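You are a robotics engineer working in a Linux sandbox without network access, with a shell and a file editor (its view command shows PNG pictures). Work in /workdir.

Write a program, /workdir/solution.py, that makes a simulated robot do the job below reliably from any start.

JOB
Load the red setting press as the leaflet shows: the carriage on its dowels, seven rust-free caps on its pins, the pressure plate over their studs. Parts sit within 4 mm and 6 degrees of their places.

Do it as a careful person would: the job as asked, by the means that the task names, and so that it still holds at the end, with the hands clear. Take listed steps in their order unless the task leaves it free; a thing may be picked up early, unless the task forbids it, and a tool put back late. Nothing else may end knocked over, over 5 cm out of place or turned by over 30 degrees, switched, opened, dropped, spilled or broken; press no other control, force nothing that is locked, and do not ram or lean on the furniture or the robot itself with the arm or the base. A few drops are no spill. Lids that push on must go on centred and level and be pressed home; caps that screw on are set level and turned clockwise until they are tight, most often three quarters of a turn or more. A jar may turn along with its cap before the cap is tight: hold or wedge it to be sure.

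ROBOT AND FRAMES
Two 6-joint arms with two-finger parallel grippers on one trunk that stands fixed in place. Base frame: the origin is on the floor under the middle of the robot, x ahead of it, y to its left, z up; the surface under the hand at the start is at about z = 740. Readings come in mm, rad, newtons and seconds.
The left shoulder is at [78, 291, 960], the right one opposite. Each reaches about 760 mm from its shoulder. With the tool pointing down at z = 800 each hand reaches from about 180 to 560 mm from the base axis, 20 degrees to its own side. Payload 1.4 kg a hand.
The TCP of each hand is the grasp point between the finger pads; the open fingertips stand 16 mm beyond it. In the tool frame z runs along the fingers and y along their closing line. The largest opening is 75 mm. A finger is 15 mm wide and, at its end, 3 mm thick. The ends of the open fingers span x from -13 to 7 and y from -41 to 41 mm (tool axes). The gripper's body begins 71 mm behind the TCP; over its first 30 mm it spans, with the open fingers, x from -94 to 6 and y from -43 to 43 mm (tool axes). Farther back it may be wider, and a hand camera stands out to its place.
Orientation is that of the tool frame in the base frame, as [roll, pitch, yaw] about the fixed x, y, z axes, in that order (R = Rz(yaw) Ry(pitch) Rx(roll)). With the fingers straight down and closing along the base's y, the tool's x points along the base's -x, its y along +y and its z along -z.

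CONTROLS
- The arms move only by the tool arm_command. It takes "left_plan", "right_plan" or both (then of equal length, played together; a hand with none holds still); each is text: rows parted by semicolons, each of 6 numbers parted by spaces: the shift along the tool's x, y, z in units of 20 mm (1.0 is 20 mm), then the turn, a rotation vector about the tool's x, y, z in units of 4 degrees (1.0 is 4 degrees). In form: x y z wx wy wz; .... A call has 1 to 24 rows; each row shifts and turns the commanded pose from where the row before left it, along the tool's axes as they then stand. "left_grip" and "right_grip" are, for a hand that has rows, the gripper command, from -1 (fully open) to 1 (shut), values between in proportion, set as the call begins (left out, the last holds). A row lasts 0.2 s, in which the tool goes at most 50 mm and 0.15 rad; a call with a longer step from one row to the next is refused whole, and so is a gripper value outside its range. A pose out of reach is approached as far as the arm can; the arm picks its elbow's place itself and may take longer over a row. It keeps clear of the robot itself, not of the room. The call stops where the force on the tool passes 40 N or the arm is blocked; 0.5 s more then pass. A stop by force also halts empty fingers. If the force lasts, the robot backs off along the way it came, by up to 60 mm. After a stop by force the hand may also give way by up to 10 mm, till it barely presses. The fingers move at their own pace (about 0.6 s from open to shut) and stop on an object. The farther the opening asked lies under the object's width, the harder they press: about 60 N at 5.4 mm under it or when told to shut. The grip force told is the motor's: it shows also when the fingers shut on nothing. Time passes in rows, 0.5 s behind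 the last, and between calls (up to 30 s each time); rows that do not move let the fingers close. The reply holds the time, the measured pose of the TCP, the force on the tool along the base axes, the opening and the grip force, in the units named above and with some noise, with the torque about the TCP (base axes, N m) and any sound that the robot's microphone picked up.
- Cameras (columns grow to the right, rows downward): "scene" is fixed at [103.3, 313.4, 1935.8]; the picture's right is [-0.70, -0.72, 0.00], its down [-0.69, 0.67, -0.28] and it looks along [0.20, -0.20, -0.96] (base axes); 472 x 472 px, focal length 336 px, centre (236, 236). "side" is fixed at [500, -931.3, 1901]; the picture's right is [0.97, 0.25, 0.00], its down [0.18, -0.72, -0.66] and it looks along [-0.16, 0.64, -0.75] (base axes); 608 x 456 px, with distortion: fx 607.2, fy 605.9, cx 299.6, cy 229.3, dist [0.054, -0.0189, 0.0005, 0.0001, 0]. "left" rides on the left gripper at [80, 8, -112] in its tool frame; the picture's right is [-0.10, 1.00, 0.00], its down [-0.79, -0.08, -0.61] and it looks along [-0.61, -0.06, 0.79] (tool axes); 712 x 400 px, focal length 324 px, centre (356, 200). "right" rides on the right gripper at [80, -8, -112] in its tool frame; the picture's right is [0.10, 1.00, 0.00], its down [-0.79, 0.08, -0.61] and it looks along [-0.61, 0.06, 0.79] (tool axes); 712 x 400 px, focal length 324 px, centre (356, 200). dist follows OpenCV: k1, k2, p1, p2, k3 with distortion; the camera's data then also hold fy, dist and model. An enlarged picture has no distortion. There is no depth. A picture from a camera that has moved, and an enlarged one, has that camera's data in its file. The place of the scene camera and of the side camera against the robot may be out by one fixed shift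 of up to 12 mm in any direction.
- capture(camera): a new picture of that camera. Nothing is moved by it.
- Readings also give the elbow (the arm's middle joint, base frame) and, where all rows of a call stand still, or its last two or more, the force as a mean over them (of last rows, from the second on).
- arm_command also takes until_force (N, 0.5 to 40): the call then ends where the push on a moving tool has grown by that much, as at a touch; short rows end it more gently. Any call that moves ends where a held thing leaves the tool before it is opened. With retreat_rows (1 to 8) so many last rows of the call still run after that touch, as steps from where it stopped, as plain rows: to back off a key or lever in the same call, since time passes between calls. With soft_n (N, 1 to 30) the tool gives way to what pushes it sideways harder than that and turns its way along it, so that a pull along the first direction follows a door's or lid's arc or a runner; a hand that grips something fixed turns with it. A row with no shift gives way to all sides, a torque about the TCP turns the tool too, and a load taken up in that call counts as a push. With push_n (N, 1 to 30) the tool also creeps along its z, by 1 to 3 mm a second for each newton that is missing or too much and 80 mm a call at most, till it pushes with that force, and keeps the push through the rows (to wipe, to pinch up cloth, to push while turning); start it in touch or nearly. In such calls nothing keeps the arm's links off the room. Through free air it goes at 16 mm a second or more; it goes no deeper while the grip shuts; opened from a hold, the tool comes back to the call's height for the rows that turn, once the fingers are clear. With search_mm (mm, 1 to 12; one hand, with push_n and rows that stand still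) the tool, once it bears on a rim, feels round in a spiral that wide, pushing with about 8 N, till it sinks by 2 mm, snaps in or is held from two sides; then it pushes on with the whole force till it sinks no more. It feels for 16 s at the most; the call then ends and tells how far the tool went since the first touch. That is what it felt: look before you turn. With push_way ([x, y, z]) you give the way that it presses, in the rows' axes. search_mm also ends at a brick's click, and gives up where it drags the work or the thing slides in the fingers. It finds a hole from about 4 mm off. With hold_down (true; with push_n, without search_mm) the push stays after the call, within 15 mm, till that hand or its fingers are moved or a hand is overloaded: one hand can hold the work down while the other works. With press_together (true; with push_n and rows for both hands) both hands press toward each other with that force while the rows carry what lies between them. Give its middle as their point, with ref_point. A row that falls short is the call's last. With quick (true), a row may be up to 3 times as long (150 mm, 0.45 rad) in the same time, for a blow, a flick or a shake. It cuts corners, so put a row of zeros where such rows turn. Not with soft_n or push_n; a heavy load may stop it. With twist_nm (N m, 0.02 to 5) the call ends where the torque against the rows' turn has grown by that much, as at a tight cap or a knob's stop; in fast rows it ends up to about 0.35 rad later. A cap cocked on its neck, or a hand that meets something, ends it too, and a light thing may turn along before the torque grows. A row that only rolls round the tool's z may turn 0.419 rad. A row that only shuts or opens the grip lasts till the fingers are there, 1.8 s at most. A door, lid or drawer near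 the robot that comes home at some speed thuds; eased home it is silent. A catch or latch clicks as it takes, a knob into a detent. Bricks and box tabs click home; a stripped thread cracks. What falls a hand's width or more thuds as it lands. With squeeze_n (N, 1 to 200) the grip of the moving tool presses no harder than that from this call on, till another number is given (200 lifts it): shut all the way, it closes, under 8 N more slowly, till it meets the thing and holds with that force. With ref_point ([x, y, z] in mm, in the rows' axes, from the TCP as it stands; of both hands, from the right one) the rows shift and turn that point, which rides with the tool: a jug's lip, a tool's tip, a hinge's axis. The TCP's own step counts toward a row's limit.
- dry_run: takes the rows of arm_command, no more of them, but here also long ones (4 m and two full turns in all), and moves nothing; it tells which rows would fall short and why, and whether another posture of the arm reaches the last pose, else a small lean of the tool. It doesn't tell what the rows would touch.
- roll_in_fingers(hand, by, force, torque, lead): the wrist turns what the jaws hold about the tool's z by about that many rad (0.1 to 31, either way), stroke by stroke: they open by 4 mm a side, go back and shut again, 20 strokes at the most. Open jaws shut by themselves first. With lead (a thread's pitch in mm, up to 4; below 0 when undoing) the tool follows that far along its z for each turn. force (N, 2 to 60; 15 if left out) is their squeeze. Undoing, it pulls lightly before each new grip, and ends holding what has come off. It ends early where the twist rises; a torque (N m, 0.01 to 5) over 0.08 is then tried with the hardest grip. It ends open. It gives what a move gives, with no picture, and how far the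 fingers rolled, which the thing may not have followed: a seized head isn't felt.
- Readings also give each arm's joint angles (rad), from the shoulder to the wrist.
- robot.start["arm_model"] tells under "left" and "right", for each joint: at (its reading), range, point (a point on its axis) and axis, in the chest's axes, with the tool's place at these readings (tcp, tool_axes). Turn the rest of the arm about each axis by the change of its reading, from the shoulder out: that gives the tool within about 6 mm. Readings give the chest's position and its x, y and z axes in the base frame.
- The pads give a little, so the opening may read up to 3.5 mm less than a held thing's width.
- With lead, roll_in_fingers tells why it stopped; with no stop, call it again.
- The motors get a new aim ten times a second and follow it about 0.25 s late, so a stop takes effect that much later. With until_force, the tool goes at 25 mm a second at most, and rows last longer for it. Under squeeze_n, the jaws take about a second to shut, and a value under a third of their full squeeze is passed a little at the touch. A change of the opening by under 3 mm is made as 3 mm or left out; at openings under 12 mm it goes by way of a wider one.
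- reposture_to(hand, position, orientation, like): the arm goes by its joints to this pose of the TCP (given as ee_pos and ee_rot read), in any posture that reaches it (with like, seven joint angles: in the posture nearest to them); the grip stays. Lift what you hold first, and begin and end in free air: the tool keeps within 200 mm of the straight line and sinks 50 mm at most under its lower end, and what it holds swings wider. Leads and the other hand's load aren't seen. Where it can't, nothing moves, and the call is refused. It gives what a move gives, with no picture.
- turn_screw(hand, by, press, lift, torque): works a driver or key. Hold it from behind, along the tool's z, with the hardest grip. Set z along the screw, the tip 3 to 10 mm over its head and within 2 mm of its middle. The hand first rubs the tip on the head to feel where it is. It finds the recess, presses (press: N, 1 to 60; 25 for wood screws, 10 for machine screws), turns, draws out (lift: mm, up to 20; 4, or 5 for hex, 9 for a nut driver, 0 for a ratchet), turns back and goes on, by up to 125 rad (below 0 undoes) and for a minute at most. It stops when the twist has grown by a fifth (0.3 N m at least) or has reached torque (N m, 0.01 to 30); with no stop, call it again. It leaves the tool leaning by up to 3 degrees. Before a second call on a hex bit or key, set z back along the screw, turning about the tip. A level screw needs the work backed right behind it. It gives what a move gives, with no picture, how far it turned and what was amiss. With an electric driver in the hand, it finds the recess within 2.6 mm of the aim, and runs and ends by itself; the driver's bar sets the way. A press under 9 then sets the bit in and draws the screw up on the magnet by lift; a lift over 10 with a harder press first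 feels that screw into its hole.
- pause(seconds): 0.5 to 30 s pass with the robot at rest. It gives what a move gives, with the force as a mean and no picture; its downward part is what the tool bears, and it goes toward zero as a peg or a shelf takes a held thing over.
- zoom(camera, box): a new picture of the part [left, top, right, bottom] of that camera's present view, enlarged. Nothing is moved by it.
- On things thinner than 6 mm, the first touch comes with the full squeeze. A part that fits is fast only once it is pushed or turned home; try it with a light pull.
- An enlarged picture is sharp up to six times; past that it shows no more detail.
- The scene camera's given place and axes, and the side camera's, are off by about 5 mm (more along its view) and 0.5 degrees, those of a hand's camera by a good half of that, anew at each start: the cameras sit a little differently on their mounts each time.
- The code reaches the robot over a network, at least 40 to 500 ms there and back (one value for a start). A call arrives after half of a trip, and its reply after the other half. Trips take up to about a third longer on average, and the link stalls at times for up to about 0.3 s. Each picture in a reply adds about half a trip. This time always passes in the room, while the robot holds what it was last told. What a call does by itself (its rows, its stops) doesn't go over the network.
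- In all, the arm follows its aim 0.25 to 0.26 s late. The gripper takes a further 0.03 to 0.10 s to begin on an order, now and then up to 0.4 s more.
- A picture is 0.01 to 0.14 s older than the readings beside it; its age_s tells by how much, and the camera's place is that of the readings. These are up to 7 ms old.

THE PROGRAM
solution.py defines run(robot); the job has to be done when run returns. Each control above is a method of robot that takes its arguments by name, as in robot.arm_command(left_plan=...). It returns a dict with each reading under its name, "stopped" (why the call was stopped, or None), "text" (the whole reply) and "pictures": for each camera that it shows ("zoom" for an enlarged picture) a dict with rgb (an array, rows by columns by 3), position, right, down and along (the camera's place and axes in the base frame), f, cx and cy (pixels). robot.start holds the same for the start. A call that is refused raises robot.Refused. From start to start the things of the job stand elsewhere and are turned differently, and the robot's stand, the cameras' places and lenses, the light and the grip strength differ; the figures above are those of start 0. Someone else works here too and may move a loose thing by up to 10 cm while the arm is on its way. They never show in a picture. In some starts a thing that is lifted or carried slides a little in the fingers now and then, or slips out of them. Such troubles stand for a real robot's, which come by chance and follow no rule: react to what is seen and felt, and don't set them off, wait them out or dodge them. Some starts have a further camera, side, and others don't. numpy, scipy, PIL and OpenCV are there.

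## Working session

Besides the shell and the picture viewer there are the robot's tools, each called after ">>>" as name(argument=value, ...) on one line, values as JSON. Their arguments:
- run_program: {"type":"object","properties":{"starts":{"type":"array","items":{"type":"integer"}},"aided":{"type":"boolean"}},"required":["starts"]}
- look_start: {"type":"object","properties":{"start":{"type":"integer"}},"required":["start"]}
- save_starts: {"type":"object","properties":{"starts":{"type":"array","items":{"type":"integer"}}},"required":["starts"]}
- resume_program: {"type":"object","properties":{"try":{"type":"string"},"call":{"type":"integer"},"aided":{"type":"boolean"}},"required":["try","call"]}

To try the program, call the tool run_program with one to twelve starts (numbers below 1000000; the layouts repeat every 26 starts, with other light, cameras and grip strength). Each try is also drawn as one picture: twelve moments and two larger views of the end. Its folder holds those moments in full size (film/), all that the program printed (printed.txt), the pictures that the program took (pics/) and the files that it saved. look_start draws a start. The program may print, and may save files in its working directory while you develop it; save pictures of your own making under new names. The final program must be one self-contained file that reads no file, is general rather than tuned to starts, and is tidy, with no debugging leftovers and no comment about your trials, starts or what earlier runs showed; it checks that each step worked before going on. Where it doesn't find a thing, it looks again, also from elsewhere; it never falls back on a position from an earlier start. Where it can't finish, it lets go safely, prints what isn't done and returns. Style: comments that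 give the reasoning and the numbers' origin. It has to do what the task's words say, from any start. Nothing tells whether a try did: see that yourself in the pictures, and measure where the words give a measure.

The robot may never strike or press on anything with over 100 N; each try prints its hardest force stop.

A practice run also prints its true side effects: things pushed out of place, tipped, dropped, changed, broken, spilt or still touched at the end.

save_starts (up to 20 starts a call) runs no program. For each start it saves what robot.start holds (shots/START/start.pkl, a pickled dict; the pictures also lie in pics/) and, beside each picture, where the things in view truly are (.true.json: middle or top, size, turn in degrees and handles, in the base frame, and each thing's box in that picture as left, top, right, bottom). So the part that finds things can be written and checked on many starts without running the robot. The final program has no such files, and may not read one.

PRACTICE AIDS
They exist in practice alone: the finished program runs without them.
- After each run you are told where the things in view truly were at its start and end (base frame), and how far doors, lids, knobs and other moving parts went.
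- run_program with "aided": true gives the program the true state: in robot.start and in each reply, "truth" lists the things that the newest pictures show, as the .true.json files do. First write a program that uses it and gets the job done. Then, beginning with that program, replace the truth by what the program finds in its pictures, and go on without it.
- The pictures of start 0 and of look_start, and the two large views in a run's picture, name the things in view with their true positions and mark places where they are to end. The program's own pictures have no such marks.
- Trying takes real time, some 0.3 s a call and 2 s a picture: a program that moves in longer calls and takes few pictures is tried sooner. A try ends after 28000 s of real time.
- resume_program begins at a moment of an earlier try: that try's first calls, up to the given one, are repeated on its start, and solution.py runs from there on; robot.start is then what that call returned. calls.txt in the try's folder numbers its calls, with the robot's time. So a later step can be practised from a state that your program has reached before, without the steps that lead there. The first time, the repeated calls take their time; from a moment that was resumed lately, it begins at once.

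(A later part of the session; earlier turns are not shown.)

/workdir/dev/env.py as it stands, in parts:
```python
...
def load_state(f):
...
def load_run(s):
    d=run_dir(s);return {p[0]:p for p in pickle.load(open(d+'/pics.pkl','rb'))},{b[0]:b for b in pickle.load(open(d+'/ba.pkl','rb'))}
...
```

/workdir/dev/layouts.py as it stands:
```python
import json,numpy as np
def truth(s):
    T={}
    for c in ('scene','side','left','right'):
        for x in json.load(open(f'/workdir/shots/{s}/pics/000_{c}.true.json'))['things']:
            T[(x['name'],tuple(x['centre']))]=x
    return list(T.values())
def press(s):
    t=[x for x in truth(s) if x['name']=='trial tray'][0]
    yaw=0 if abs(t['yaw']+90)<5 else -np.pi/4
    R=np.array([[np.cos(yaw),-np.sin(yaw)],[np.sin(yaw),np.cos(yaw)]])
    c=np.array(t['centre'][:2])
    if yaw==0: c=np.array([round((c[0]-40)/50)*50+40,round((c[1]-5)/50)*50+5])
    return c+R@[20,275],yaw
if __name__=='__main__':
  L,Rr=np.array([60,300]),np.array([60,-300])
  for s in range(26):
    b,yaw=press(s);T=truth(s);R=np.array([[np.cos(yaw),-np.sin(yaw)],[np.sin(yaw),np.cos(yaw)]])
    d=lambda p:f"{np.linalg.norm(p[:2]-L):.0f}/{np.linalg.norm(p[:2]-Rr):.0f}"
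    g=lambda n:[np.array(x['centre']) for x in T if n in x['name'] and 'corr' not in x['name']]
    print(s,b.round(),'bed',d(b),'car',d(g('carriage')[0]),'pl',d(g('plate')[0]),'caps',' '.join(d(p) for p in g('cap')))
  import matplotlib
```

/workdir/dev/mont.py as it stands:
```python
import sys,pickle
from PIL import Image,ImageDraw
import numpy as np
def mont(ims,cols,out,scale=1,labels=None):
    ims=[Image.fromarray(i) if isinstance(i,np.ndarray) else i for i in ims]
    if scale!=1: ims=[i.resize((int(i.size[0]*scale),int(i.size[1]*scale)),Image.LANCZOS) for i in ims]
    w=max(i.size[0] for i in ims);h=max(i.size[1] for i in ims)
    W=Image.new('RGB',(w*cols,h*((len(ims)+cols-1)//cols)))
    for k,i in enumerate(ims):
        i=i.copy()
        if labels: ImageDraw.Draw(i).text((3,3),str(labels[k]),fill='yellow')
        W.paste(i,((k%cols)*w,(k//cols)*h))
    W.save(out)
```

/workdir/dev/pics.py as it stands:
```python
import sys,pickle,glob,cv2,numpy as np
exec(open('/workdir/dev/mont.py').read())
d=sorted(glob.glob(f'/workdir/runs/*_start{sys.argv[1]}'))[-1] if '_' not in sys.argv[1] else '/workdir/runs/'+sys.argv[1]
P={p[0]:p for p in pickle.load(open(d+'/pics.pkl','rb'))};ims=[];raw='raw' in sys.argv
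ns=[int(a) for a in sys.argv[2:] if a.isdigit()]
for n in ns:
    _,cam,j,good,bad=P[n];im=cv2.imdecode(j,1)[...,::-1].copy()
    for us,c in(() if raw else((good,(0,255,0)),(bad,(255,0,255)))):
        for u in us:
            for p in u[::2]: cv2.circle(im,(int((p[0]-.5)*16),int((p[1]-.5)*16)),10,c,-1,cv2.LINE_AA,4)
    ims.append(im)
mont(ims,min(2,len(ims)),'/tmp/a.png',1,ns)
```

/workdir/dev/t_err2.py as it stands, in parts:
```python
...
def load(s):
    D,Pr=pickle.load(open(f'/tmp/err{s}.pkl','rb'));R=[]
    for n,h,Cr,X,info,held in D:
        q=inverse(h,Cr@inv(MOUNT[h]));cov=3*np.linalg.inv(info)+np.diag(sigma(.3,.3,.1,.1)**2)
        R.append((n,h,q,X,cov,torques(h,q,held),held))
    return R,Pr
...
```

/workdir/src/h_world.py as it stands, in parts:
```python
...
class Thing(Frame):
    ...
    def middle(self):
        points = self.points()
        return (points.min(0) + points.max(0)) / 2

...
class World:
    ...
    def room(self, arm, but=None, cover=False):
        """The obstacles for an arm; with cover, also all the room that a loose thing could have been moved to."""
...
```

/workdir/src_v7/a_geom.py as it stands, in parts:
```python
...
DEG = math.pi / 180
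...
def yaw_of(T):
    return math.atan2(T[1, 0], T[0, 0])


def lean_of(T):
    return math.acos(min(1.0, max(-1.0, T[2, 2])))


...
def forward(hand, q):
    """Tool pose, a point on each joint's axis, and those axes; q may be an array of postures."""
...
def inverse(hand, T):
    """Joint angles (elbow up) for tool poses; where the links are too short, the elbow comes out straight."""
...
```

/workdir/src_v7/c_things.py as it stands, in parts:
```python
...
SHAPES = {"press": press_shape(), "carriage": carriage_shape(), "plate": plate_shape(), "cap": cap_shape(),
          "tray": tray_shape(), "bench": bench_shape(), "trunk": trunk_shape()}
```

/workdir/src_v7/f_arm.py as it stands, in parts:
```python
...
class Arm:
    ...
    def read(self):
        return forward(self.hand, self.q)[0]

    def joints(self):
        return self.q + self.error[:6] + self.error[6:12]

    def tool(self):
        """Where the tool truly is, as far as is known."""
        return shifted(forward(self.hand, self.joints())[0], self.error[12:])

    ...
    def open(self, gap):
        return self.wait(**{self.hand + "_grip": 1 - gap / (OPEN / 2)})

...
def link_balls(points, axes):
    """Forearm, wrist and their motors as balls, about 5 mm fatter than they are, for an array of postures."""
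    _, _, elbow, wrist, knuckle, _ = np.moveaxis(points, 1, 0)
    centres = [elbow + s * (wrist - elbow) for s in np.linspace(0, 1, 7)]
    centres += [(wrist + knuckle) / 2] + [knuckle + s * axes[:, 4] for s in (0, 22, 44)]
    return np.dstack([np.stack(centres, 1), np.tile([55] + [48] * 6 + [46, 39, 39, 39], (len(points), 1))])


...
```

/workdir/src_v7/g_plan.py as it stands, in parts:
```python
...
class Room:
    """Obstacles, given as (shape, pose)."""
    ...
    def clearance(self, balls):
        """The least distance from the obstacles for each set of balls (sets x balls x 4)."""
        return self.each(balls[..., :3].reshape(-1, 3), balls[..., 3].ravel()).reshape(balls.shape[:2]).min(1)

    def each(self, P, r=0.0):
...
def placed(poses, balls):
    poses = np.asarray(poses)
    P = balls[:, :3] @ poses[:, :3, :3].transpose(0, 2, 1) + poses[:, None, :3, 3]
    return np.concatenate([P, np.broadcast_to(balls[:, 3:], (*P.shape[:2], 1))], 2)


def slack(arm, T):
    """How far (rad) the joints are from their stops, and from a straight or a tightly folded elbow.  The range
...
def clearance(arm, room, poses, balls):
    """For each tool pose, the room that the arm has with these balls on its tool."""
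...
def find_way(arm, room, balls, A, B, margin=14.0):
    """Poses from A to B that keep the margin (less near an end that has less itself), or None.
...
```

```bash
cd /workdir; sed -n '/^\[329\] set_down/,/^\[365\]/p' runs/034_start452/log.txt | cut -c1-170 | awk 'NR<12 || NR%4==0'; python3 - <<'EOF'
exec(open('/workdir/dev/env.py').read())
j,st=load_state('/workdir/runs/034_start452/state441.pkl');w=j.world;a=w.arms[1]
hand,balls,A,B=st['way'];room=w.room(a,cover=True)
print('q',a.q/DEG,'err',a.error[:6]/DEG,a.error[6:12]/DEG)
print('A',A[:3,3],A[:3,2],slack(a,A),clearance(a,room,[A],balls),'B',B[:3,3],B[:3,2],inverse('right',B)/DEG,slack(a,B),clearance(a,room,[B],balls))
T,pts,ax=forward('right',a.joints());print(pts);print('press',w.press.T[:3,3]);print('read',a.read()[:3,3],'tool',a.tool()[:3,3])
tr=Room([(SHAPES['trunk'],np.eye(4))]);hb=placed([a.tool()],balls);lb=link_balls(pts[None],ax[None])
print('trunk hand',tr.clearance(hb),'links',tr.each(lb[0,:,:3],lb[0,:,3]))
T,pts,ax=forward('right',a.q);lb=link_balls(pts[None],ax[None]);print('read: hand',tr.clearance(placed([T],balls)),'links',tr.each(lb[0,:,:3],lb[0,:,3]))
EOF
```

```text
[329] set_down olive25
[333]   pic109 right olive25:0.82/0.8/0 | no:  
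[337]   pic110 right olive25:0.81/0.8/1 | no:  
[341]   pic111 right olive25:0.80/0.8/0 | no:  
[342]     LEAD [  3.3   7.9 -13.1] [ 3.4 -2.5 -1.1] [ 43.2  48.9 116.1  57.4 -25.8 -29.4]
[344]     LEAD [  4.5   7.6 -11.8] [ 3.3 -2.3 -1.4] [ 43.2  48.7 116.8  57.  -25.9 -29.4]
[346]     LEAD [  3.9   7.9 -11.7] [ 3.2 -2.5 -1.1] [ 43.1  49.1 116.4  57.4 -25.9 -29.5]
[348]     LEAD [  3.7   7.8 -11.6] [ 2.8 -2.4 -1.2] [ 43.2  48.7 116.8  57.  -25.8 -29.7]
[350]     LEAD [  4.3   8.2 -11.9] [ 2.9 -2.3 -0.9] [ 43.1  48.9 116.4  57.3 -25.7 -29.4]
[351]     go left [ 2.8  4.8 -6.4] [ 1.6 -1.2 -0.5] F [ 1.8 -0.1 -0.2]
[352]   pic112 right olive25:0.79/0.8/0 | no:  
[353]     LEAD [  5.1   7.9 -11.2] [ 2.8 -2.3 -1. ] [ 43.1  48.7 116.5  57.1 -25.7 -29.6]
[361]     LEAD [  5.1   7.8 -11.6] [ 3.1 -2.4 -1.1] [ 43.2  48.8 116.7  57.1 -25.7 -29.4]
[367]   pic114 right olive25:0.82/0.8/1 | no:  
[375]     LEAD [ 1.8  5.4 -9.6] [ 2.5 -1.4 -0.9] [ 42.9  48.6 116.2  57.2 -25.9 -29.2]
[382]     LEAD [  2.    7.1 -11.5] [ 3.2 -2.  -1.4] [ 43.2  48.9 116.5  57.2 -26.  -29.3]
[387]     LEAD [  2.1   7.4 -11.4] [ 3.2 -2.2 -1.5] [ 43.2  49.  116.3  57.3 -26.  -29.2]
[395]     LEAD [  2.1   7.5 -11.6] [ 3.2 -2.2 -1.4] [ 43.2  48.9 116.5  57.2 -26.1 -29.3]
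[400]     LEAD [  2.8   5.8 -11.5] [ 3.3 -2.3 -1.2] [ 43.   49.  116.2  57.4 -25.8 -29.3]
[406]     go left [ 0.8  3.9 -6. ] [ 1.6 -1.2 -0.5] F [-1.  -0.2  2.7]
[413]     LEAD [  2.8   7.2 -11.9] [ 3.1 -1.9 -1.3] [ 43.2  48.7 116.6  57.1 -26.  -29.3]
[417] CAUGHT
[426]   pic124 right olive25:0.79/0.8/0 | no:  
[434]     LEAD [  1.8   7.9 -11.7] [ 2.8 -1.9 -1. ] [ 43.   48.8 116.6  57.  -26.  -29.1]
[438] CAUGHT
[441] TROUBLE there is no free way
[443] TROUBLE there is no free way
[445] TROUBLE there is no free way
[447] TROUBLE there is no free way
[449] TROUBLE there is no free way
[451] TROUBLE there is no free way
[453] TROUBLE there is no free way
[454] lead pct [ 3.4 20.9 23.7 27.3]
q [ 43.08  31.99 116.63  73.38 -25.57 -29.07] err [ 1.26 -1.5   2.15 -0.03  0.04  3.57] [ 0. -0. -0. -0.  0. -0.]
A [ 233.08 -255.04  875.76] [-0.14 -0.74 -0.66] 0.20348674333835404 [13.33] B [ 281.04 -165.83  878.66] [-0.37  0.64 -0.68] [  0.36  28.16 117.68  62.41  39.86  50.49] 0.3943432446935342 [16.4]
[[  60.   -300.    960.  ]
 [  74.3  -286.02  960.  ]
 [ 170.08 -192.41 1187.51]
 [ 296.5   -68.85 1007.49]
 [ 260.67 -103.87  953.03]
 [ 260.67 -103.87  953.03]]
press [385.92 235.65 740.  ]
read [ 243.7 -253.   872.3] tool [ 233.08 -255.04  875.76]
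trunk hand [30.] links [30. 30. 30. 30. 30. 30. 30. 30. 30. 30. 30.]
read: hand [30.] links [30. 30. 30. 30. 30. 30. 30. 30. 30. 30. 30.]
```

View /workdir/runs/034_start452/film.png

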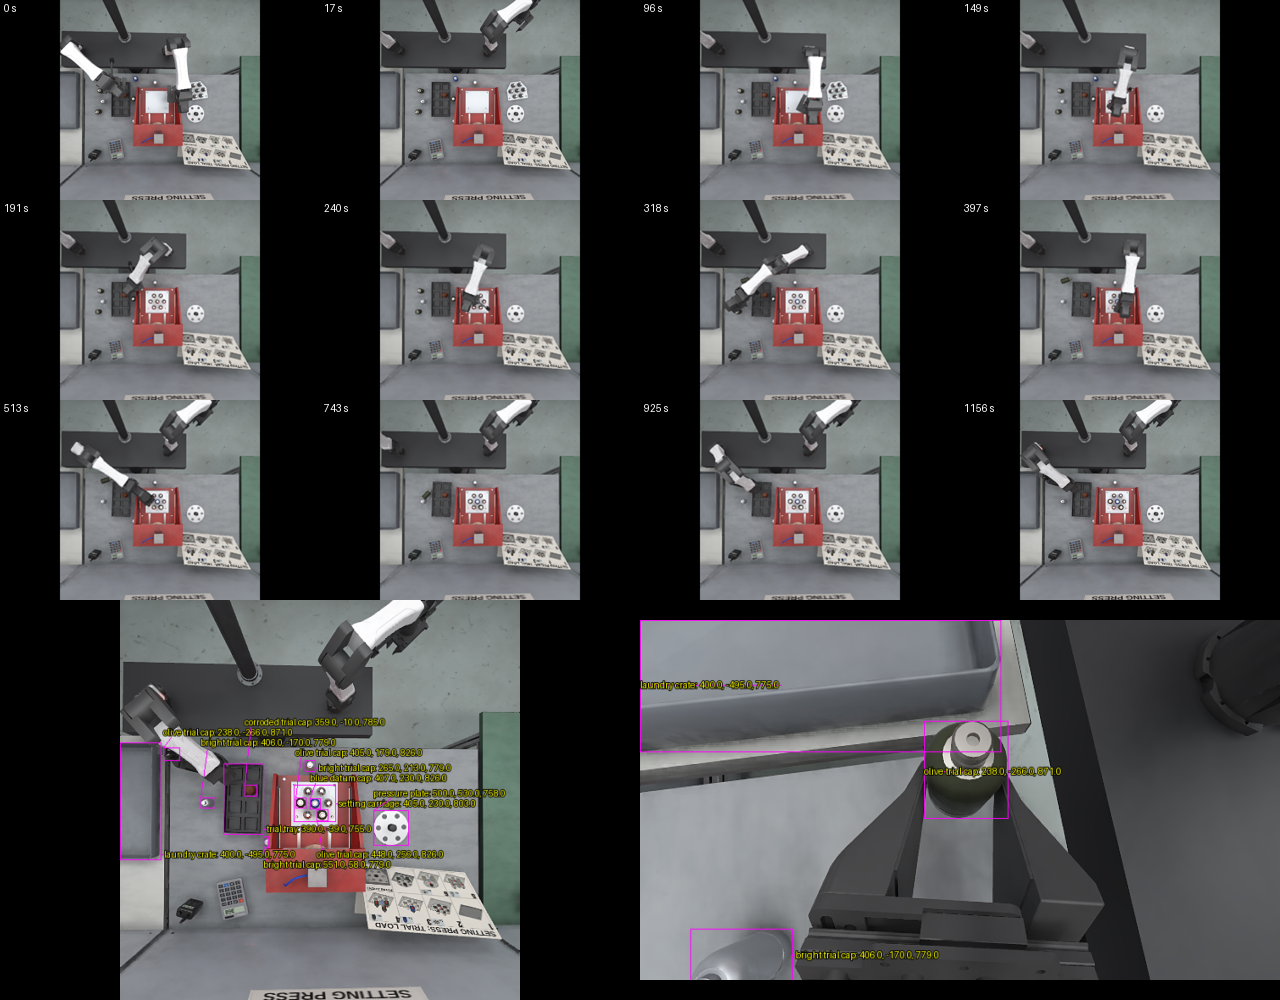

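```bash
cd /workdir; python3 dev/pics.py 452 110 111 112 124 raw; python3 - <<'EOF'
exec(open('/workdir/dev/env.py').read())
j,st=load_state('/workdir/runs/034_start452/state441.pkl');w=j.world;a=w.arms[1]
print('cap believed',a.load.middle(),'true 238 -266 871; press believed',w.press.T[:3,3],yaw_of(w.press.T)/DEG,'true 405 230')
P,B=load_run(452)
for n in (109,110,111,112,113,124):
    T=[T for k,T in B[n][6] if k=='cap'];tool=B[n][5][1][1];c=min(T,key=lambda t:np.linalg.norm(t[:3,3]-tool[:3,3]));print(n,c[:3,3],lean_of(c)/DEG)
hand,balls,A,B=st['way'];room=w.room(a,cover=True)
t=time.time();print(find_way(a,room,balls,A,B) is not None,time.time()-t)
ld=a.load;a.load=None;t=time.time();r=find_way(a,room,balls,A,B);print(r and len(r),time.time()-t)
EOF
```

```text
cap believed [ 230.72 -265.67  875.97] true 238 -266 871; press believed [385.92 235.65 740.  ] 1.0413676234445355 true 405 230
109 [ 231.82 -262.51  839.78] 0.32409961122815395
110 [ 230.65 -264.08  747.53] 1.1440562651975974
111 [ 231.45 -263.24  747.39] 0.5813101312225813
112 [ 228.27 -268.37  747.46] 2.049112749178414
113 [ 227.54 -268.25  747.26] 2.0818654012082587
124 [ 231.25 -263.44  747.37] 0.8522588542416681
False 13.977993965148926
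32 0.5845472812652588
```

View /tmp/a.png

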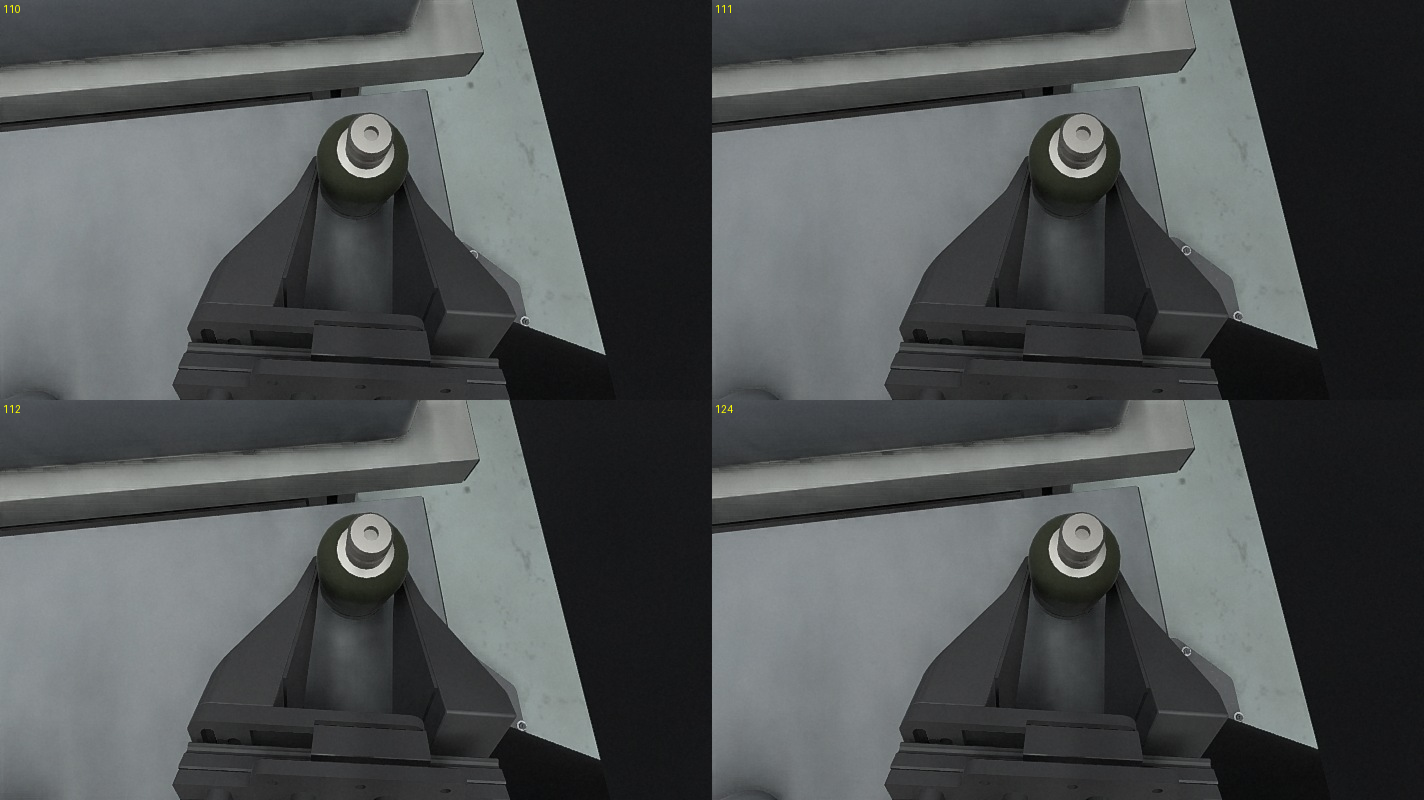

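```bash
cd /workdir; ls; wc -l src/*.py; cat dev/build.sh; cat src/i_job.py
```

```text
dev
pics
runs
shots
show.py
solution.py
src
src_v1
src_v2
src_v3
src_v4
src_v5
src_v6
src_v7
start0
   151 src/a_geom.py
   107 src/b_shapes.py
   124 src/c_things.py
   201 src/d_vision.py
    78 src/e_belief.py
   171 src/f_arm.py
   243 src/g_plan.py
   353 src/h_world.py
   521 src/i_job.py
  1949 total
#!/bin/bash
# usage: build.sh [extra dev files]
cd /workdir; cat src/[a-z]_*.py "$@" > solution.py; python3 -c "import ast;ast.parse(open('solution.py').read())" && wc -l solution.py


# ======================================================================================
# Getting about and looking round.
# ======================================================================================
PARKED = 135 * DEG        # swung back this far, an arm neither hides the table nor is in the other's way


def in_sight(C, points, blockers):
    """Which points a hand's camera at the pose C shows; its picture spans 1.1 by 0.62 times the depth each way."""
    Q = apply(inv(C), points)
    return (np.abs(Q[:, :2]) < Q[:, 2:] * (1.05, 0.58)).all(1) & unhidden(Q, blockers)


class Scout:
    def __init__(self, robot):
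        self.world, self.active, self.calibrated = World(robot), None, []

    def balls(self, arm):
        balls = hand_balls(arm.gap)
        return np.vstack([balls, placed([arm.load.T], arm.load.balls)[0]]) if arm.load else balls

    def approach(self, arm, T, **options):
        stopped = arm.go(T, **options)
        if stopped:
            raise Trouble(f"the hand was stopped ({stopped})")

    def rise(self, arm, by):
        self.approach(arm, shifted(arm.tool(), by * UP), within=3.0)

    def travel(self, arm, T):
        """Goes to T above all loose things, since any of them may have been moved meanwhile."""
        balls = placed([arm.tool()], self.balls(arm))[0]
        low = TABLE + LOOSE_TOP + 10 - (balls[:, 2] - balls[:, 3]).min()
        if low > 5:
            self.rise(arm, low)
        way = find_way(arm, self.world.room(arm, cover=True), self.balls(arm), arm.tool(), T)
        if way is None:
            raise Trouble("there is no free way")
        stopped = arm.follow(way, pace=30.0)
        if stopped:
            raise Trouble(f"the arm was stopped on its way ({stopped})")
        self.approach(arm, T, within=2.0)

    def drawn_in(self, arm, azimuth=None):
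        """So high and so near to its base, the hand can swing all round; without an azimuth it is parked."""
        azimuth = PARKED * np.sign(ARM_BASE[arm.hand][1]) if azimuth is None else azimuth
        return from_polar(arm, (azimuth, 240, 1000), tool_axes(0, 10 * DEG))

    def swing(self, arm, azimuth=None):
        first = self.drawn_in(arm, polar(arm, arm.tool())[0][0])
        stopped = arm.follow(sweep(arm, arm.tool(), first) + sweep(arm, first, self.drawn_in(arm, azimuth)), pace=40.0)
        if stopped:
            raise Trouble(f"the arm was stopped on its way ({stopped})")

    def begin(self):
        """Clears the fixed cameras' view, then finds the press and what stands round it."""
        world = self.world
        for arm in world.arms:
            self.swing(arm)
        if not any(world.find_press(world.capture(name), name) for name in world.cameras):
            for arm in world.arms:
                for azimuth in (-45, 0, 45):
                    if not world.press:
                        self.swing(arm, azimuth * DEG)
                        world.find_press(arm.picture())
                self.swing(arm)
        if not world.press:
            raise Trouble("the press is not to be seen")
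        for name in world.cameras:
            if any(world.lacks(kind) for kind in KINDS):
                world.survey(name)

    def use(self, arm):
        """Only one arm is out at a time."""
        if self.active and self.active is not arm:
            self.travel(self.active, self.drawn_in(self.active))
        self.active = arm
        if arm and arm not in self.calibrated:
            self.calibrate(arm)

    def calibrate(self, arm):
        """The fingers tell where the camera sits on the hand, and the press tells the joints' errors."""
        belief, sightings = self.world.belief, 0
        azimuth = polar(arm, self.world.press.world())[0][0]
        for radius, swing, tilt in ((290, 0, 25), (330, 0.25, 5), (260, -0.15, 15), (310, 0.1, 35)):
            swing *= np.sign(azimuth)
            self.travel(arm, from_polar(arm, (azimuth - swing, radius, 1000), tool_axes(2 * swing, tilt * DEG)))
            picture = arm.picture()
            outline = fit(picture, gripper_shape(round(arm.gap, 1)), *belief.predict(arm.camera, arm.fingers), [])
            if outline and outline.score > MATCH:
                belief.measure(arm.camera, arm.fingers, outline)
            if self.world.sight_press(picture):
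                self.world.observe(picture)
                sightings += 1
            if sightings == 2:
                self.calibrated.append(arm)
                return
        raise Trouble(f"the {arm.hand} hand's camera does not show the press")

    def look(self, arm, wanted=None):
        """Measures what the hand's camera shows, and keeps an eye out for what is missing."""
        picture = arm.picture()
        seen = self.world.observe(picture)
        self.world.seek([picture], wanted)
        return seen

    def viewpoints(self, arm, points, but=None):
        """Free tool poses from which the hand's camera sees the points, best first."""
        middle, poses, costs = points.mean(0), [], []
        azimuth = polar(arm, pose(middle))[0][0]
        for distance, tilt, swing in itertools.product((210, 250, 300, 370, 450), range(-25, 51, 15),
                                                       range(-100, 101, 20)):
            R = tool_axes(azimuth + swing * DEG, tilt * DEG)
            # 22 degrees ahead of the tool's z lies the part of the picture that the fingers leave free.
            sight = R @ (-math.sin(22 * DEG), 0, math.cos(22 * DEG))
            T = pose(middle - distance * sight - R @ arm.camera.T[:3, 3], R)
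            if slack(arm, T) > 0.08:
                poses.append(T)
                costs.append(distance / 100 + abs(swing) / 80 + abs(tilt - 15) / 40)
        if not poses:
            return []
        room, ranked = clearance(arm, self.world.room(arm, cover=True), poses, self.balls(arm)), []
        for T, cost, free in zip(poses, costs, room):
            if free > 14:
                C = T @ arm.camera.T
                ranked.append((cost + 6 * (1 - in_sight(C, points, self.world.blockers(C, but, False)).mean()), T))
        return [T for _, T in sorted(ranked, key=lambda r: r[0])]

    def inspect(self, arm, thing):
        """Has a hand's camera measure a thing from close by, from up to three sides."""
        self.use(arm)
        views = self.viewpoints(arm, thing.points()[::5], thing)
        for _ in range(3):
            if not views or thing not in self.world.things:
                break
            first = views[0]
            views = [T for T in views if np.linalg.norm(((T - first) @ arm.camera.T)[:3, 3]) > 90]
            with contextlib.suppress(Trouble):
                self.travel(arm, first)
                if thing in self.look(arm):
                    return True
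        return False

    def trace(self):
        """Looks round where things have vanished, since what is not known cannot be kept clear of."""
        world = self.world
        while world.lost and self.active:
            kind, colour, place = world.lost.pop()
            for T in self.viewpoints(self.active, place + ring_points((0, 0), [(110, 30)]))[:1] * world.lacks(kind):
                self.travel(self.active, T)
                self.look(self.active, (kind, colour))

    def find(self, kind, colour):
        """The loose things of a kind and colour.  If none is known, the fixed cameras look again,
        then the hands go over the table, first where the scene camera cannot see."""
        world = self.world
        self.trace()
        for name in world.cameras:
            if not world.loose(kind, colour):
                self.use(None)
                world.survey(name, (kind, colour))
        places = world.free(kind, world.table(25.0)) + 30 * UP
        C = world.cameras["scene"].world()
        reach = np.array([np.linalg.norm(places[:, :2] - base[:2], axis=1) for base in ARM_BASE.values()])
        urgency = 1000 * ~unhidden(apply(inv(C), places), world.blockers(C)) - reach.min(0)
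        left = reach.min(0) < 800
        while not world.loose(kind, colour) and left.any():
            i = np.flatnonzero(left)[urgency[left].argmax()]
            arm, apart = world.arms[reach[:, i].argmin()], np.linalg.norm(places - places[i], axis=1)
            views = self.viewpoints(arm, places[left & (apart < 90)])
            left &= apart > (30 if views else 90)
            for T in views[:1]:
                with contextlib.suppress(Trouble):        # with no way to this view, a neighbour's will do
                    self.use(arm)
                    self.travel(arm, T)
                    self.look(arm, (kind, colour))
                    # A place is done when it has been seen from near, with room round it for a whole thing.
                    C = arm.camera.world()
                    Q = apply(inv(C), places)
                    left &= ~(unhidden(Q, world.blockers(C)) & (np.abs(Q[:, :2]) < Q[:, 2:] * (0.85, 0.45)).all(1)
                              & (Q[:, 2] < 400))
        if kind == "cap" and colour not in world.may_lie and not world.loose(kind, colour):
            world.may_lie.add(colour)
            return self.find(kind, colour)
        return world.loose(kind, colour)


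# ======================================================================================
# The job.
# ======================================================================================
class Seat:
    """Where a thing is to go: a pose on another thing, how far above it their parts begin to overlap,
    and from how high it has to come straight down."""

    def __init__(self, base, T, depth=0.0, lift=LIFT):
        self.base, self.T, self.depth, self.lift, self.thing = base, T, depth, lift, None

    def world(self):
        return self.base.world() @ self.T

    def moved(self, X):
        return Seat(self.base, self.T @ X)

    def bears(self, thing):
        """The job allows 4 mm and 6 degrees; a quarter of that is left for the error of measuring."""
        X = inv(self.world()) @ thing.world()
        yaw = 0 if thing.kind == "cap" else wrap(yaw_of(X), 2 * math.pi / SYMMETRY[thing.kind])
        return (np.linalg.norm(X[:2, 3]) < 3 and abs(X[2, 3]) < 3
                and max(lean_of(X), abs(yaw)) < 4.5 * DEG)


Plan = collections.namedtuple("Plan", "cost arm holds hold goal")


class Job(Scout):
    def __init__(self, robot):
        super().__init__(robot)
        self.tried = []        # the arms and tool poses of the holds that have not got a thing anywhere

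    # ---------------------------------------------------------------- planning a transfer
    def plan(self, thing, seat):
        """The arm and the hold to take a thing with, and where to: its seat, or a free spot from which another
        hold or the other arm gets it there.  A fallen cap may first have to be laid where it can be stood up."""
        ends, arms, start = HOLDS[thing.kind], self.world.arms, thing.world()
        rooms = [self.world.room(arm, thing) for arm in arms]
        costs = lambda holds, T, lift=LIFT: np.array([holds.at(arm, room, T, lift) for arm, room in zip(arms, rooms)])
        takes, plans = {}, [Plan(np.inf, None, None, None, None)]
        for holds in [ends] * (lean_of(start) < 95 * DEG) + SIDE_HOLDS * thing.fallen():
            take = costs(holds, start) + holds.cost
            for arm, T in self.tried:
                # A hold that has failed, and those within 25 mm and 25 degrees of it, give way to others.
                X = inv(T) @ start @ holds.poses
                alike = ((np.linalg.norm(X[:, :3, 3], axis=1) < 25)
                         & (np.einsum("nii->n", X[:, :3, :3]) > 1 + 2 * math.cos(25 * DEG)))
                take[arms.index(arm)] += 6 * alike.reshape(holds.size)
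            if np.isfinite(take).any():
                takes[holds] = take
        takes = dict(sorted(takes.items(), key=lambda item: (item[0] is not ends, item[1].min()))[:3])

        def consider(goal, there, onward):
            """there: the end holds' costs at the goal; onward: what is left to pay from there."""
            for holds in takes if np.isfinite(onward) else ():
                if holds is ends or goal is not seat:
                    total = takes[holds] + holds.any_turn(there if holds is ends else costs(holds, goal.world()))
                    i, j = divmod(int(total.argmin()), len(holds.poses))
                    plans.append(Plan(total.min() + onward, arms[i], holds, holds.poses[j], goal))

        best = lambda: min(plans, key=lambda plan: plan.cost)
        leave = ends.any_turn(costs(ends, seat.world(), seat.lift))
        consider(seat, leave, 0)
        for spot in self.spots(thing) if takes and best().cost > 14 else ():
            there, detour = costs(ends, spot.world()), 5 + np.linalg.norm((spot.world() - start)[:3, 3]) / 200
            for k in range(36 // SYMMETRY[thing.kind]):
                rolled = np.roll(there, -k, -1)
                onward = (rolled + ends.cost + leave).min() + detour
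                consider(spot.moved(flat(0, 0, 0, HEADINGS[k])), rolled, onward)
            for Z in LYING[::3] if thing.fallen() and best().cost > onward + 20 else ():
                lying = costs(ends, spot.world() @ Z)
                consider(spot.moved(Z), lying, (lying + ends.cost + ends.any_turn(there)).min() + onward + 15)
        return best()

    def spots(self, thing):
        """Free spots on the table, well apart: the nearest, and those in easy reach of both arms, or of one."""
        world, half = self.world, 40.0 if thing.fallen() else KINDS[thing.kind].half
        places, C = world.table(15.0), world.cameras["scene"].world()
        # Where the scene camera cannot see, there may stand something that is not known.
        fixed = [(shape, X, 0.0) for shape, X, _ in world.blockers(C)
                 if shape in (SHAPES["press"], SHAPES["trunk"])]
        blind = places[~unhidden(apply(inv(C), places + 40 * UP), fixed)]
        others = Room([(t.shape, t.world()) for t in world.things if t is not thing and not t.arm]
                      + [(SHAPES["trunk"], flat(0, 0, -60))])
        inside = (np.abs(apply(inv(world.press.world()), places)[:, :2] - (-18, 52)) < np.array([198, 588]) - half)
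        places = places[inside.all(1) & (others.each(places + 4 * UP, half) > 22)
                        & (cdist(places, blind).min(1, initial=np.inf) > half + 15)]
        spots, (left, right) = [], ARM_BASE.values()
        for centres, easy in ([([thing.middle()], 0)] + [([left, right], 380)] * 4
                              + [([base], easy) for base in (left, right) for easy in (260, 400, 520)]):
            if len(places):
                best = places[np.abs(cdist(places[:, :2], np.array(centres)[:, :2]) - easy).max(1).argmin()]
                spots.append(Seat(world.press, inv(world.press.world()) @ flat(*best)))
                places = places[np.linalg.norm(places - best, axis=1) > 60]
        return spots

    def best_turn(self, arm, seat, count):
        """The cost and the turn, of so many, that suit best for setting down the load as it is held now."""
        turns = np.array(turned(np.arange(count) * 360 / count))
        cost = pose_costs(arm, self.world.room(arm), seat.world() @ turns @ inv(arm.load.T), arm.holds.balls,
                          seat.lift, leeway=1.0)
        return cost.min(), turns[cost.argmin()]

    # ---------------------------------------------------------------- taking
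    def descend(self, arm, thing, hold, balls):
        """Brings the tool to a pose in a thing's frame from above, aiming anew from each picture."""
        goal = lambda rise: shifted(thing.world() @ hold, rise * UP)
        there, tips = placed([goal(0)], balls)[0], apply(goal(0), (6, 0, 16))[2]
        over = thing.points()[:, 2].max() + 8 - tips
        entry = max(TABLE + LOOSE_TOP + 10 - (there[:, 2] - there[:, 3]).min(), over + 4)
        self.travel(arm, goal(entry))
        seen = False
        for rise in [entry] + [over] * bool(over < entry - 20) + [0.0]:
            if rise == 0 and not seen:
                raise Trouble(f"the {thing.kind} does not show before the fingers")
            self.approach(arm, goal(rise), within=2.0, until_force=TOUCH)
            seen |= thing in self.look(arm)
            if thing not in self.world.things:
                raise Trouble(f"the {thing.kind} is not where it was")
            if clearance(arm, self.world.room(arm, thing), [goal(0)], balls)[0] < -1:
                raise Trouble(f"something has come too near to the {thing.kind}")
            self.approach(arm, goal(rise), within=1.5 if rise else 1.0)

    def take(self, arm, thing, holds, hold):
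        arm.open(holds.opening)
        self.descend(arm, thing, hold, holds.balls)
        if arm.open(0) or not holds.gripped(arm.gap):
            arm.open(min(OPEN, max(holds.opening, arm.gap + 9)))
            raise Trouble(f"the fingers did not close on the {thing.kind} as they should")
        T = inv(arm.tool()) @ thing.world()
        T[1, 3] -= apply(T, apply(hold, PINCH))[1]        # the fingers centre it
        thing.put(T, sigma(1.5, 1.5, 1.5, 1.5), arm)
        arm.load, arm.holds, thing.seated = thing, holds, False
        arm.loosen(0.0)

    def check_load(self, arm):
        """Measures how the load sits in the fingers, where it may have slid."""
        thing = arm.load
        thing.doubt(sigma(0.3, 0.3, 0.3, 0.3))
        if not arm.holds.gripped(arm.gap):
            raise Trouble(f"the {thing.kind} has slipped out")
        if thing not in self.look(arm):
            raise Trouble(f"the {thing.kind} does not show in the fingers")

    def draw_near(self, plate):
        """A plate that no hold reaches is hooked by a hole and slid over the table to where one does."""
        world, holds = self.world, HOLDS["plate"]
        rooms = {arm: world.room(arm, plate) for arm in world.arms}
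        arm = max(world.arms, key=lambda arm: best_hook(arm, rooms[arm], plate.world())[0])
        if not self.inspect(arm, plate):
            raise Trouble("the plate is not where it was")
        rooms = {arm: world.room(arm, plate) for arm in world.arms}
        free, hook = best_hook(arm, rooms[arm], plate.world())
        pulls = list(slides(arm, rooms[arm], plate.world(), hook)) if free > 0 else []
        if not pulls:
            raise Trouble("the plate is out of reach")
        # The slide is not exact, so it goes to where there are many good holds.
        merits = [sum(np.exp(-(holds.at(a, rooms[a], P) + holds.cost) / 5).sum() for a in rooms) for _, P in pulls]
        end, P = pulls[int(np.argmax(merits))]
        pull = (end - hook)[:3, 3]
        arm.open(0)
        self.descend(arm, plate, inv(plate.world()) @ hook, HOOK)
        plate.T = P
        world.forget(plate)
        arm.follow([shifted(arm.tool(), pull)], pace=5.0, until_force=25)
        arm.follow([shifted(arm.tool(), -5 * unit(pull))])       # off the hole's wall
        self.rise(arm, LIFT)

    # ---------------------------------------------------------------- setting down
    def lower(self, arm, seat, goal):
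        """Lowers the load to 1.5 mm over its seat, aiming anew from each picture; False if it catches."""
        for rise in [seat.depth + 6] + [10.0] * (seat.depth > 30) + [1.5]:
            if arm.go(goal(rise), within=2.0, until_force=TOUCH):
                return False
            for _ in range(3):
                self.check_load(arm)
                miss = offset(arm.tool(), goal(rise))
                if rise < seat.depth and np.linalg.norm(miss * (1, 1, 0.5, 40, 40, 40)) > 4:
                    return False        # it has been pushed round in the fingers
                # The dowels and the studs leave 2 mm of play; the pins' cones guide a cap.
                if arm.go(goal(rise), within=0.55 if seat.depth and rise < 30 else 1.5):
                    return False
                if np.linalg.norm(miss[:2]) < 1.5:
                    break
        return True

    def set_down(self, arm, seat):
        thing = arm.load
        for attempt in range(3):
            cost, Z = self.best_turn(arm, seat, SYMMETRY[thing.kind])
            if not np.isfinite(cost):
                raise Trouble(f"the {thing.kind} cannot be set down there as it is held")
            goal = lambda rise: shifted(seat.world() @ Z @ inv(thing.T), rise * UP)
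            self.travel(arm, goal(seat.lift))
            self.check_load(arm)
            if np.linalg.norm(offset(arm.tool(), goal(seat.lift))[:3]) > 5 and attempt < 2:
                continue        # it has slid, so the hand's room has to be checked again
            if self.lower(arm, seat, goal):
                return self.release(arm, seat)
            if seat.depth and attempt:
                # Aiming by sight has failed before: feel for the way in, with a light push.
                arm.wait(push_n=8, search_mm=4, push_way=[float(v) for v in -arm.tool()[2, :3]])
            self.check_load(arm)
            if seat.bears(thing):
                return self.release(arm, seat)
            self.rise(arm, (goal(seat.lift) - arm.tool())[2, 3])
        raise Trouble(f"the {thing.kind} does not go onto its seat")

    def release(self, arm, seat):
        thing, T = arm.load, arm.load.world()
        arm.open(arm.holds.opening)
        thing.put(T if seat.depth or lean_of(T) > 25 * DEG else flat(*T[:2, 3], TABLE, yaw_of(T)),
                  thing.spread(1.5, 1.5, 1.5, 1))
        arm.load, seat.thing, thing.seated, self.tried = None, thing, seat.depth > 0, []
        arm.loosen(0.0)
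        self.look(arm)
        self.rise(arm, thing.points()[:, 2].max() + 25 - apply(arm.tool(), (6, 0, 16))[2])

    def let_go(self, seat=None):
        """Empties the hand after a failed step.  What it still holds is stood on a free spot, by touch."""
        arm = self.active
        if not (arm and arm.load):
            return
        thing, T = arm.load, arm.load.world()
        arm.open(0)
        if arm.gap < 5:
            arm.load = None
            if seat and np.linalg.norm((T - seat.world())[:2, 3]) < 12:
                # Lost right over its seat, it has most likely dropped onto it; that is looked at first.
                thing.put(flat(*seat.world()[:3, 3], yaw_of(T)), thing.spread(2, 2, 2, 2))
                seat.thing, thing.seated = thing, True
            else:
                self.world.forget(thing)
            return
        spots = [spot.moved(Z) for spot in self.spots(thing) for Z in turned([0]) + LYING[::3] * thing.fallen()]
        options = [(*self.best_turn(arm, spot, 36), spot) for spot in spots]
        cost, Z, spot = min(options, key=lambda option: option[0], default=(np.inf, None, None))
        if not np.isfinite(cost):
            raise Trouble(f"there is no spot to put the {thing.kind} down")
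        goal = lambda rise: shifted(spot.world() @ Z @ inv(thing.T), rise * UP)
        self.travel(arm, goal(LIFT))
        self.look(arm)
        arm.follow([goal(-4)], pace=5.0, until_force=TOUCH)
        self.release(arm, spot)

    # ---------------------------------------------------------------- the steps
    def bring(self, things, seat):
        """Takes the handiest of these things to its seat, or a step nearer to it."""
        thing, plan = min(((thing, self.plan(thing, seat)) for thing in things),
                          key=lambda pair: pair[1].cost + 30 * max(0, SURE - pair[0].score))
        colour = thing.colour()
        if not self.inspect(plan.arm or min(self.world.arms, key=lambda arm: polar(arm, thing.world())[0][1]), thing):
            if thing in self.world.things and not thing.seated:
                self.world.forget(thing)
            raise Trouble(f"the {thing.kind} is not where it was")
        if thing.colour() != colour:
            raise Trouble("from close by the cap has another colour")
        _, arm, holds, hold, goal = self.plan(thing, seat)
        if not arm:
            if thing.kind != "plate" or thing.seated:
                thing.set_aside = not thing.seated        # it may be a false find, so others are sought
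                raise Trouble(f"there is no hold for the {thing.kind}")
            return self.draw_near(thing)
        self.tried.append((arm, thing.world() @ hold))
        self.use(arm)
        self.take(arm, thing, holds, hold)
        seat.thing = None
        self.rise(arm, LIFT)
        self.check_load(arm)
        self.set_down(arm, goal)

    def fill(self, seat, kind, colour=None):
        """Puts a thing on a seat and sees that it sits there; whatever fails is looked at and tried anew."""
        reason = f"the {kind} does not sit right"
        for _ in range(16):
            try:
                self.let_go(seat)
                if seat.thing and not self.inspect(self.active, seat.thing):
                    self.world.forget(seat.thing)
                    seat.thing = None
                if seat.thing and seat.bears(seat.thing):
                    return
                things = [seat.thing] if seat.thing else self.find(kind, colour)
                if not things:
                    reason = f"no such {kind} is to be seen within reach"
                    break
                self.bring(things, seat)
            except Trouble as trouble:
                reason = str(trouble)
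        raise Trouble(reason)

    def load_press(self, todo):
        """The leaflet's steps in their order; each is struck off todo when it is done."""
        self.begin()
        bed = Seat(self.world.press, pose((0, 0, BED)), DOWEL_TOP - BED)
        self.fill(bed, "carriage")
        todo.pop(0)
        carriage, pins = bed.thing, {}
        for pin, colour in CAPS:
            # From 92 mm up, a cap passes over those that are seated.
            pins[pin] = Seat(carriage, pose((*PINS[pin], COLLAR)), PIN_TOP - COLLAR, 92.0)
            self.fill(pins[pin], "cap", colour)
            todo.pop(0)
        for pin, colour in CAPS:
            if pins[pin].thing.missed or not pins[pin].bears(pins[pin].thing):
                self.fill(pins[pin], "cap", colour)
        # The caps have play on their pins, so the plate is aimed at their studs as they stand.
        ring = np.array(PINS[1:])
        studs = np.array([apply(inv(carriage.world()) @ pins[pin].thing.world(), CAP_TOP * UP) for pin in range(1, 7)])
        yaw = (ring[:, 0] * studs[:, 1] - ring[:, 1] * studs[:, 0]).sum() / (ring ** 2).sum()
        self.fill(Seat(carriage, flat(*studs.mean(0)[:2], COLLAR + CAP_SHOULDER, yaw), CAP_TOP - CAP_SHOULDER, 40.0),
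                  "plate")
        todo.pop(0)


# The leaflet: blue in the middle, then olive on the front left pin and every other one, then bright between them.
CAPS = [(0, "blue"), (1, "olive"), (5, "olive"), (3, "olive"), (6, "bright"), (2, "bright"), (4, "bright")]


def run(robot):
    job = Job(robot)
    todo = ["the carriage"] + [f"the {colour} cap of pin {pin}" for pin, colour in CAPS] + ["the pressure plate"]
    try:
        job.load_press(todo)
    except (Trouble, robot.Refused) as trouble:
        print(f"Stopped: {trouble}. Not in place: {', '.join(todo)}.")
    try:
        job.let_go()
        job.use(None)
    except (Trouble, robot.Refused) as trouble:
        print(f"The {job.active.hand} hand is not parked: {trouble}.")
    if not todo:
        print("The press is loaded.")
```

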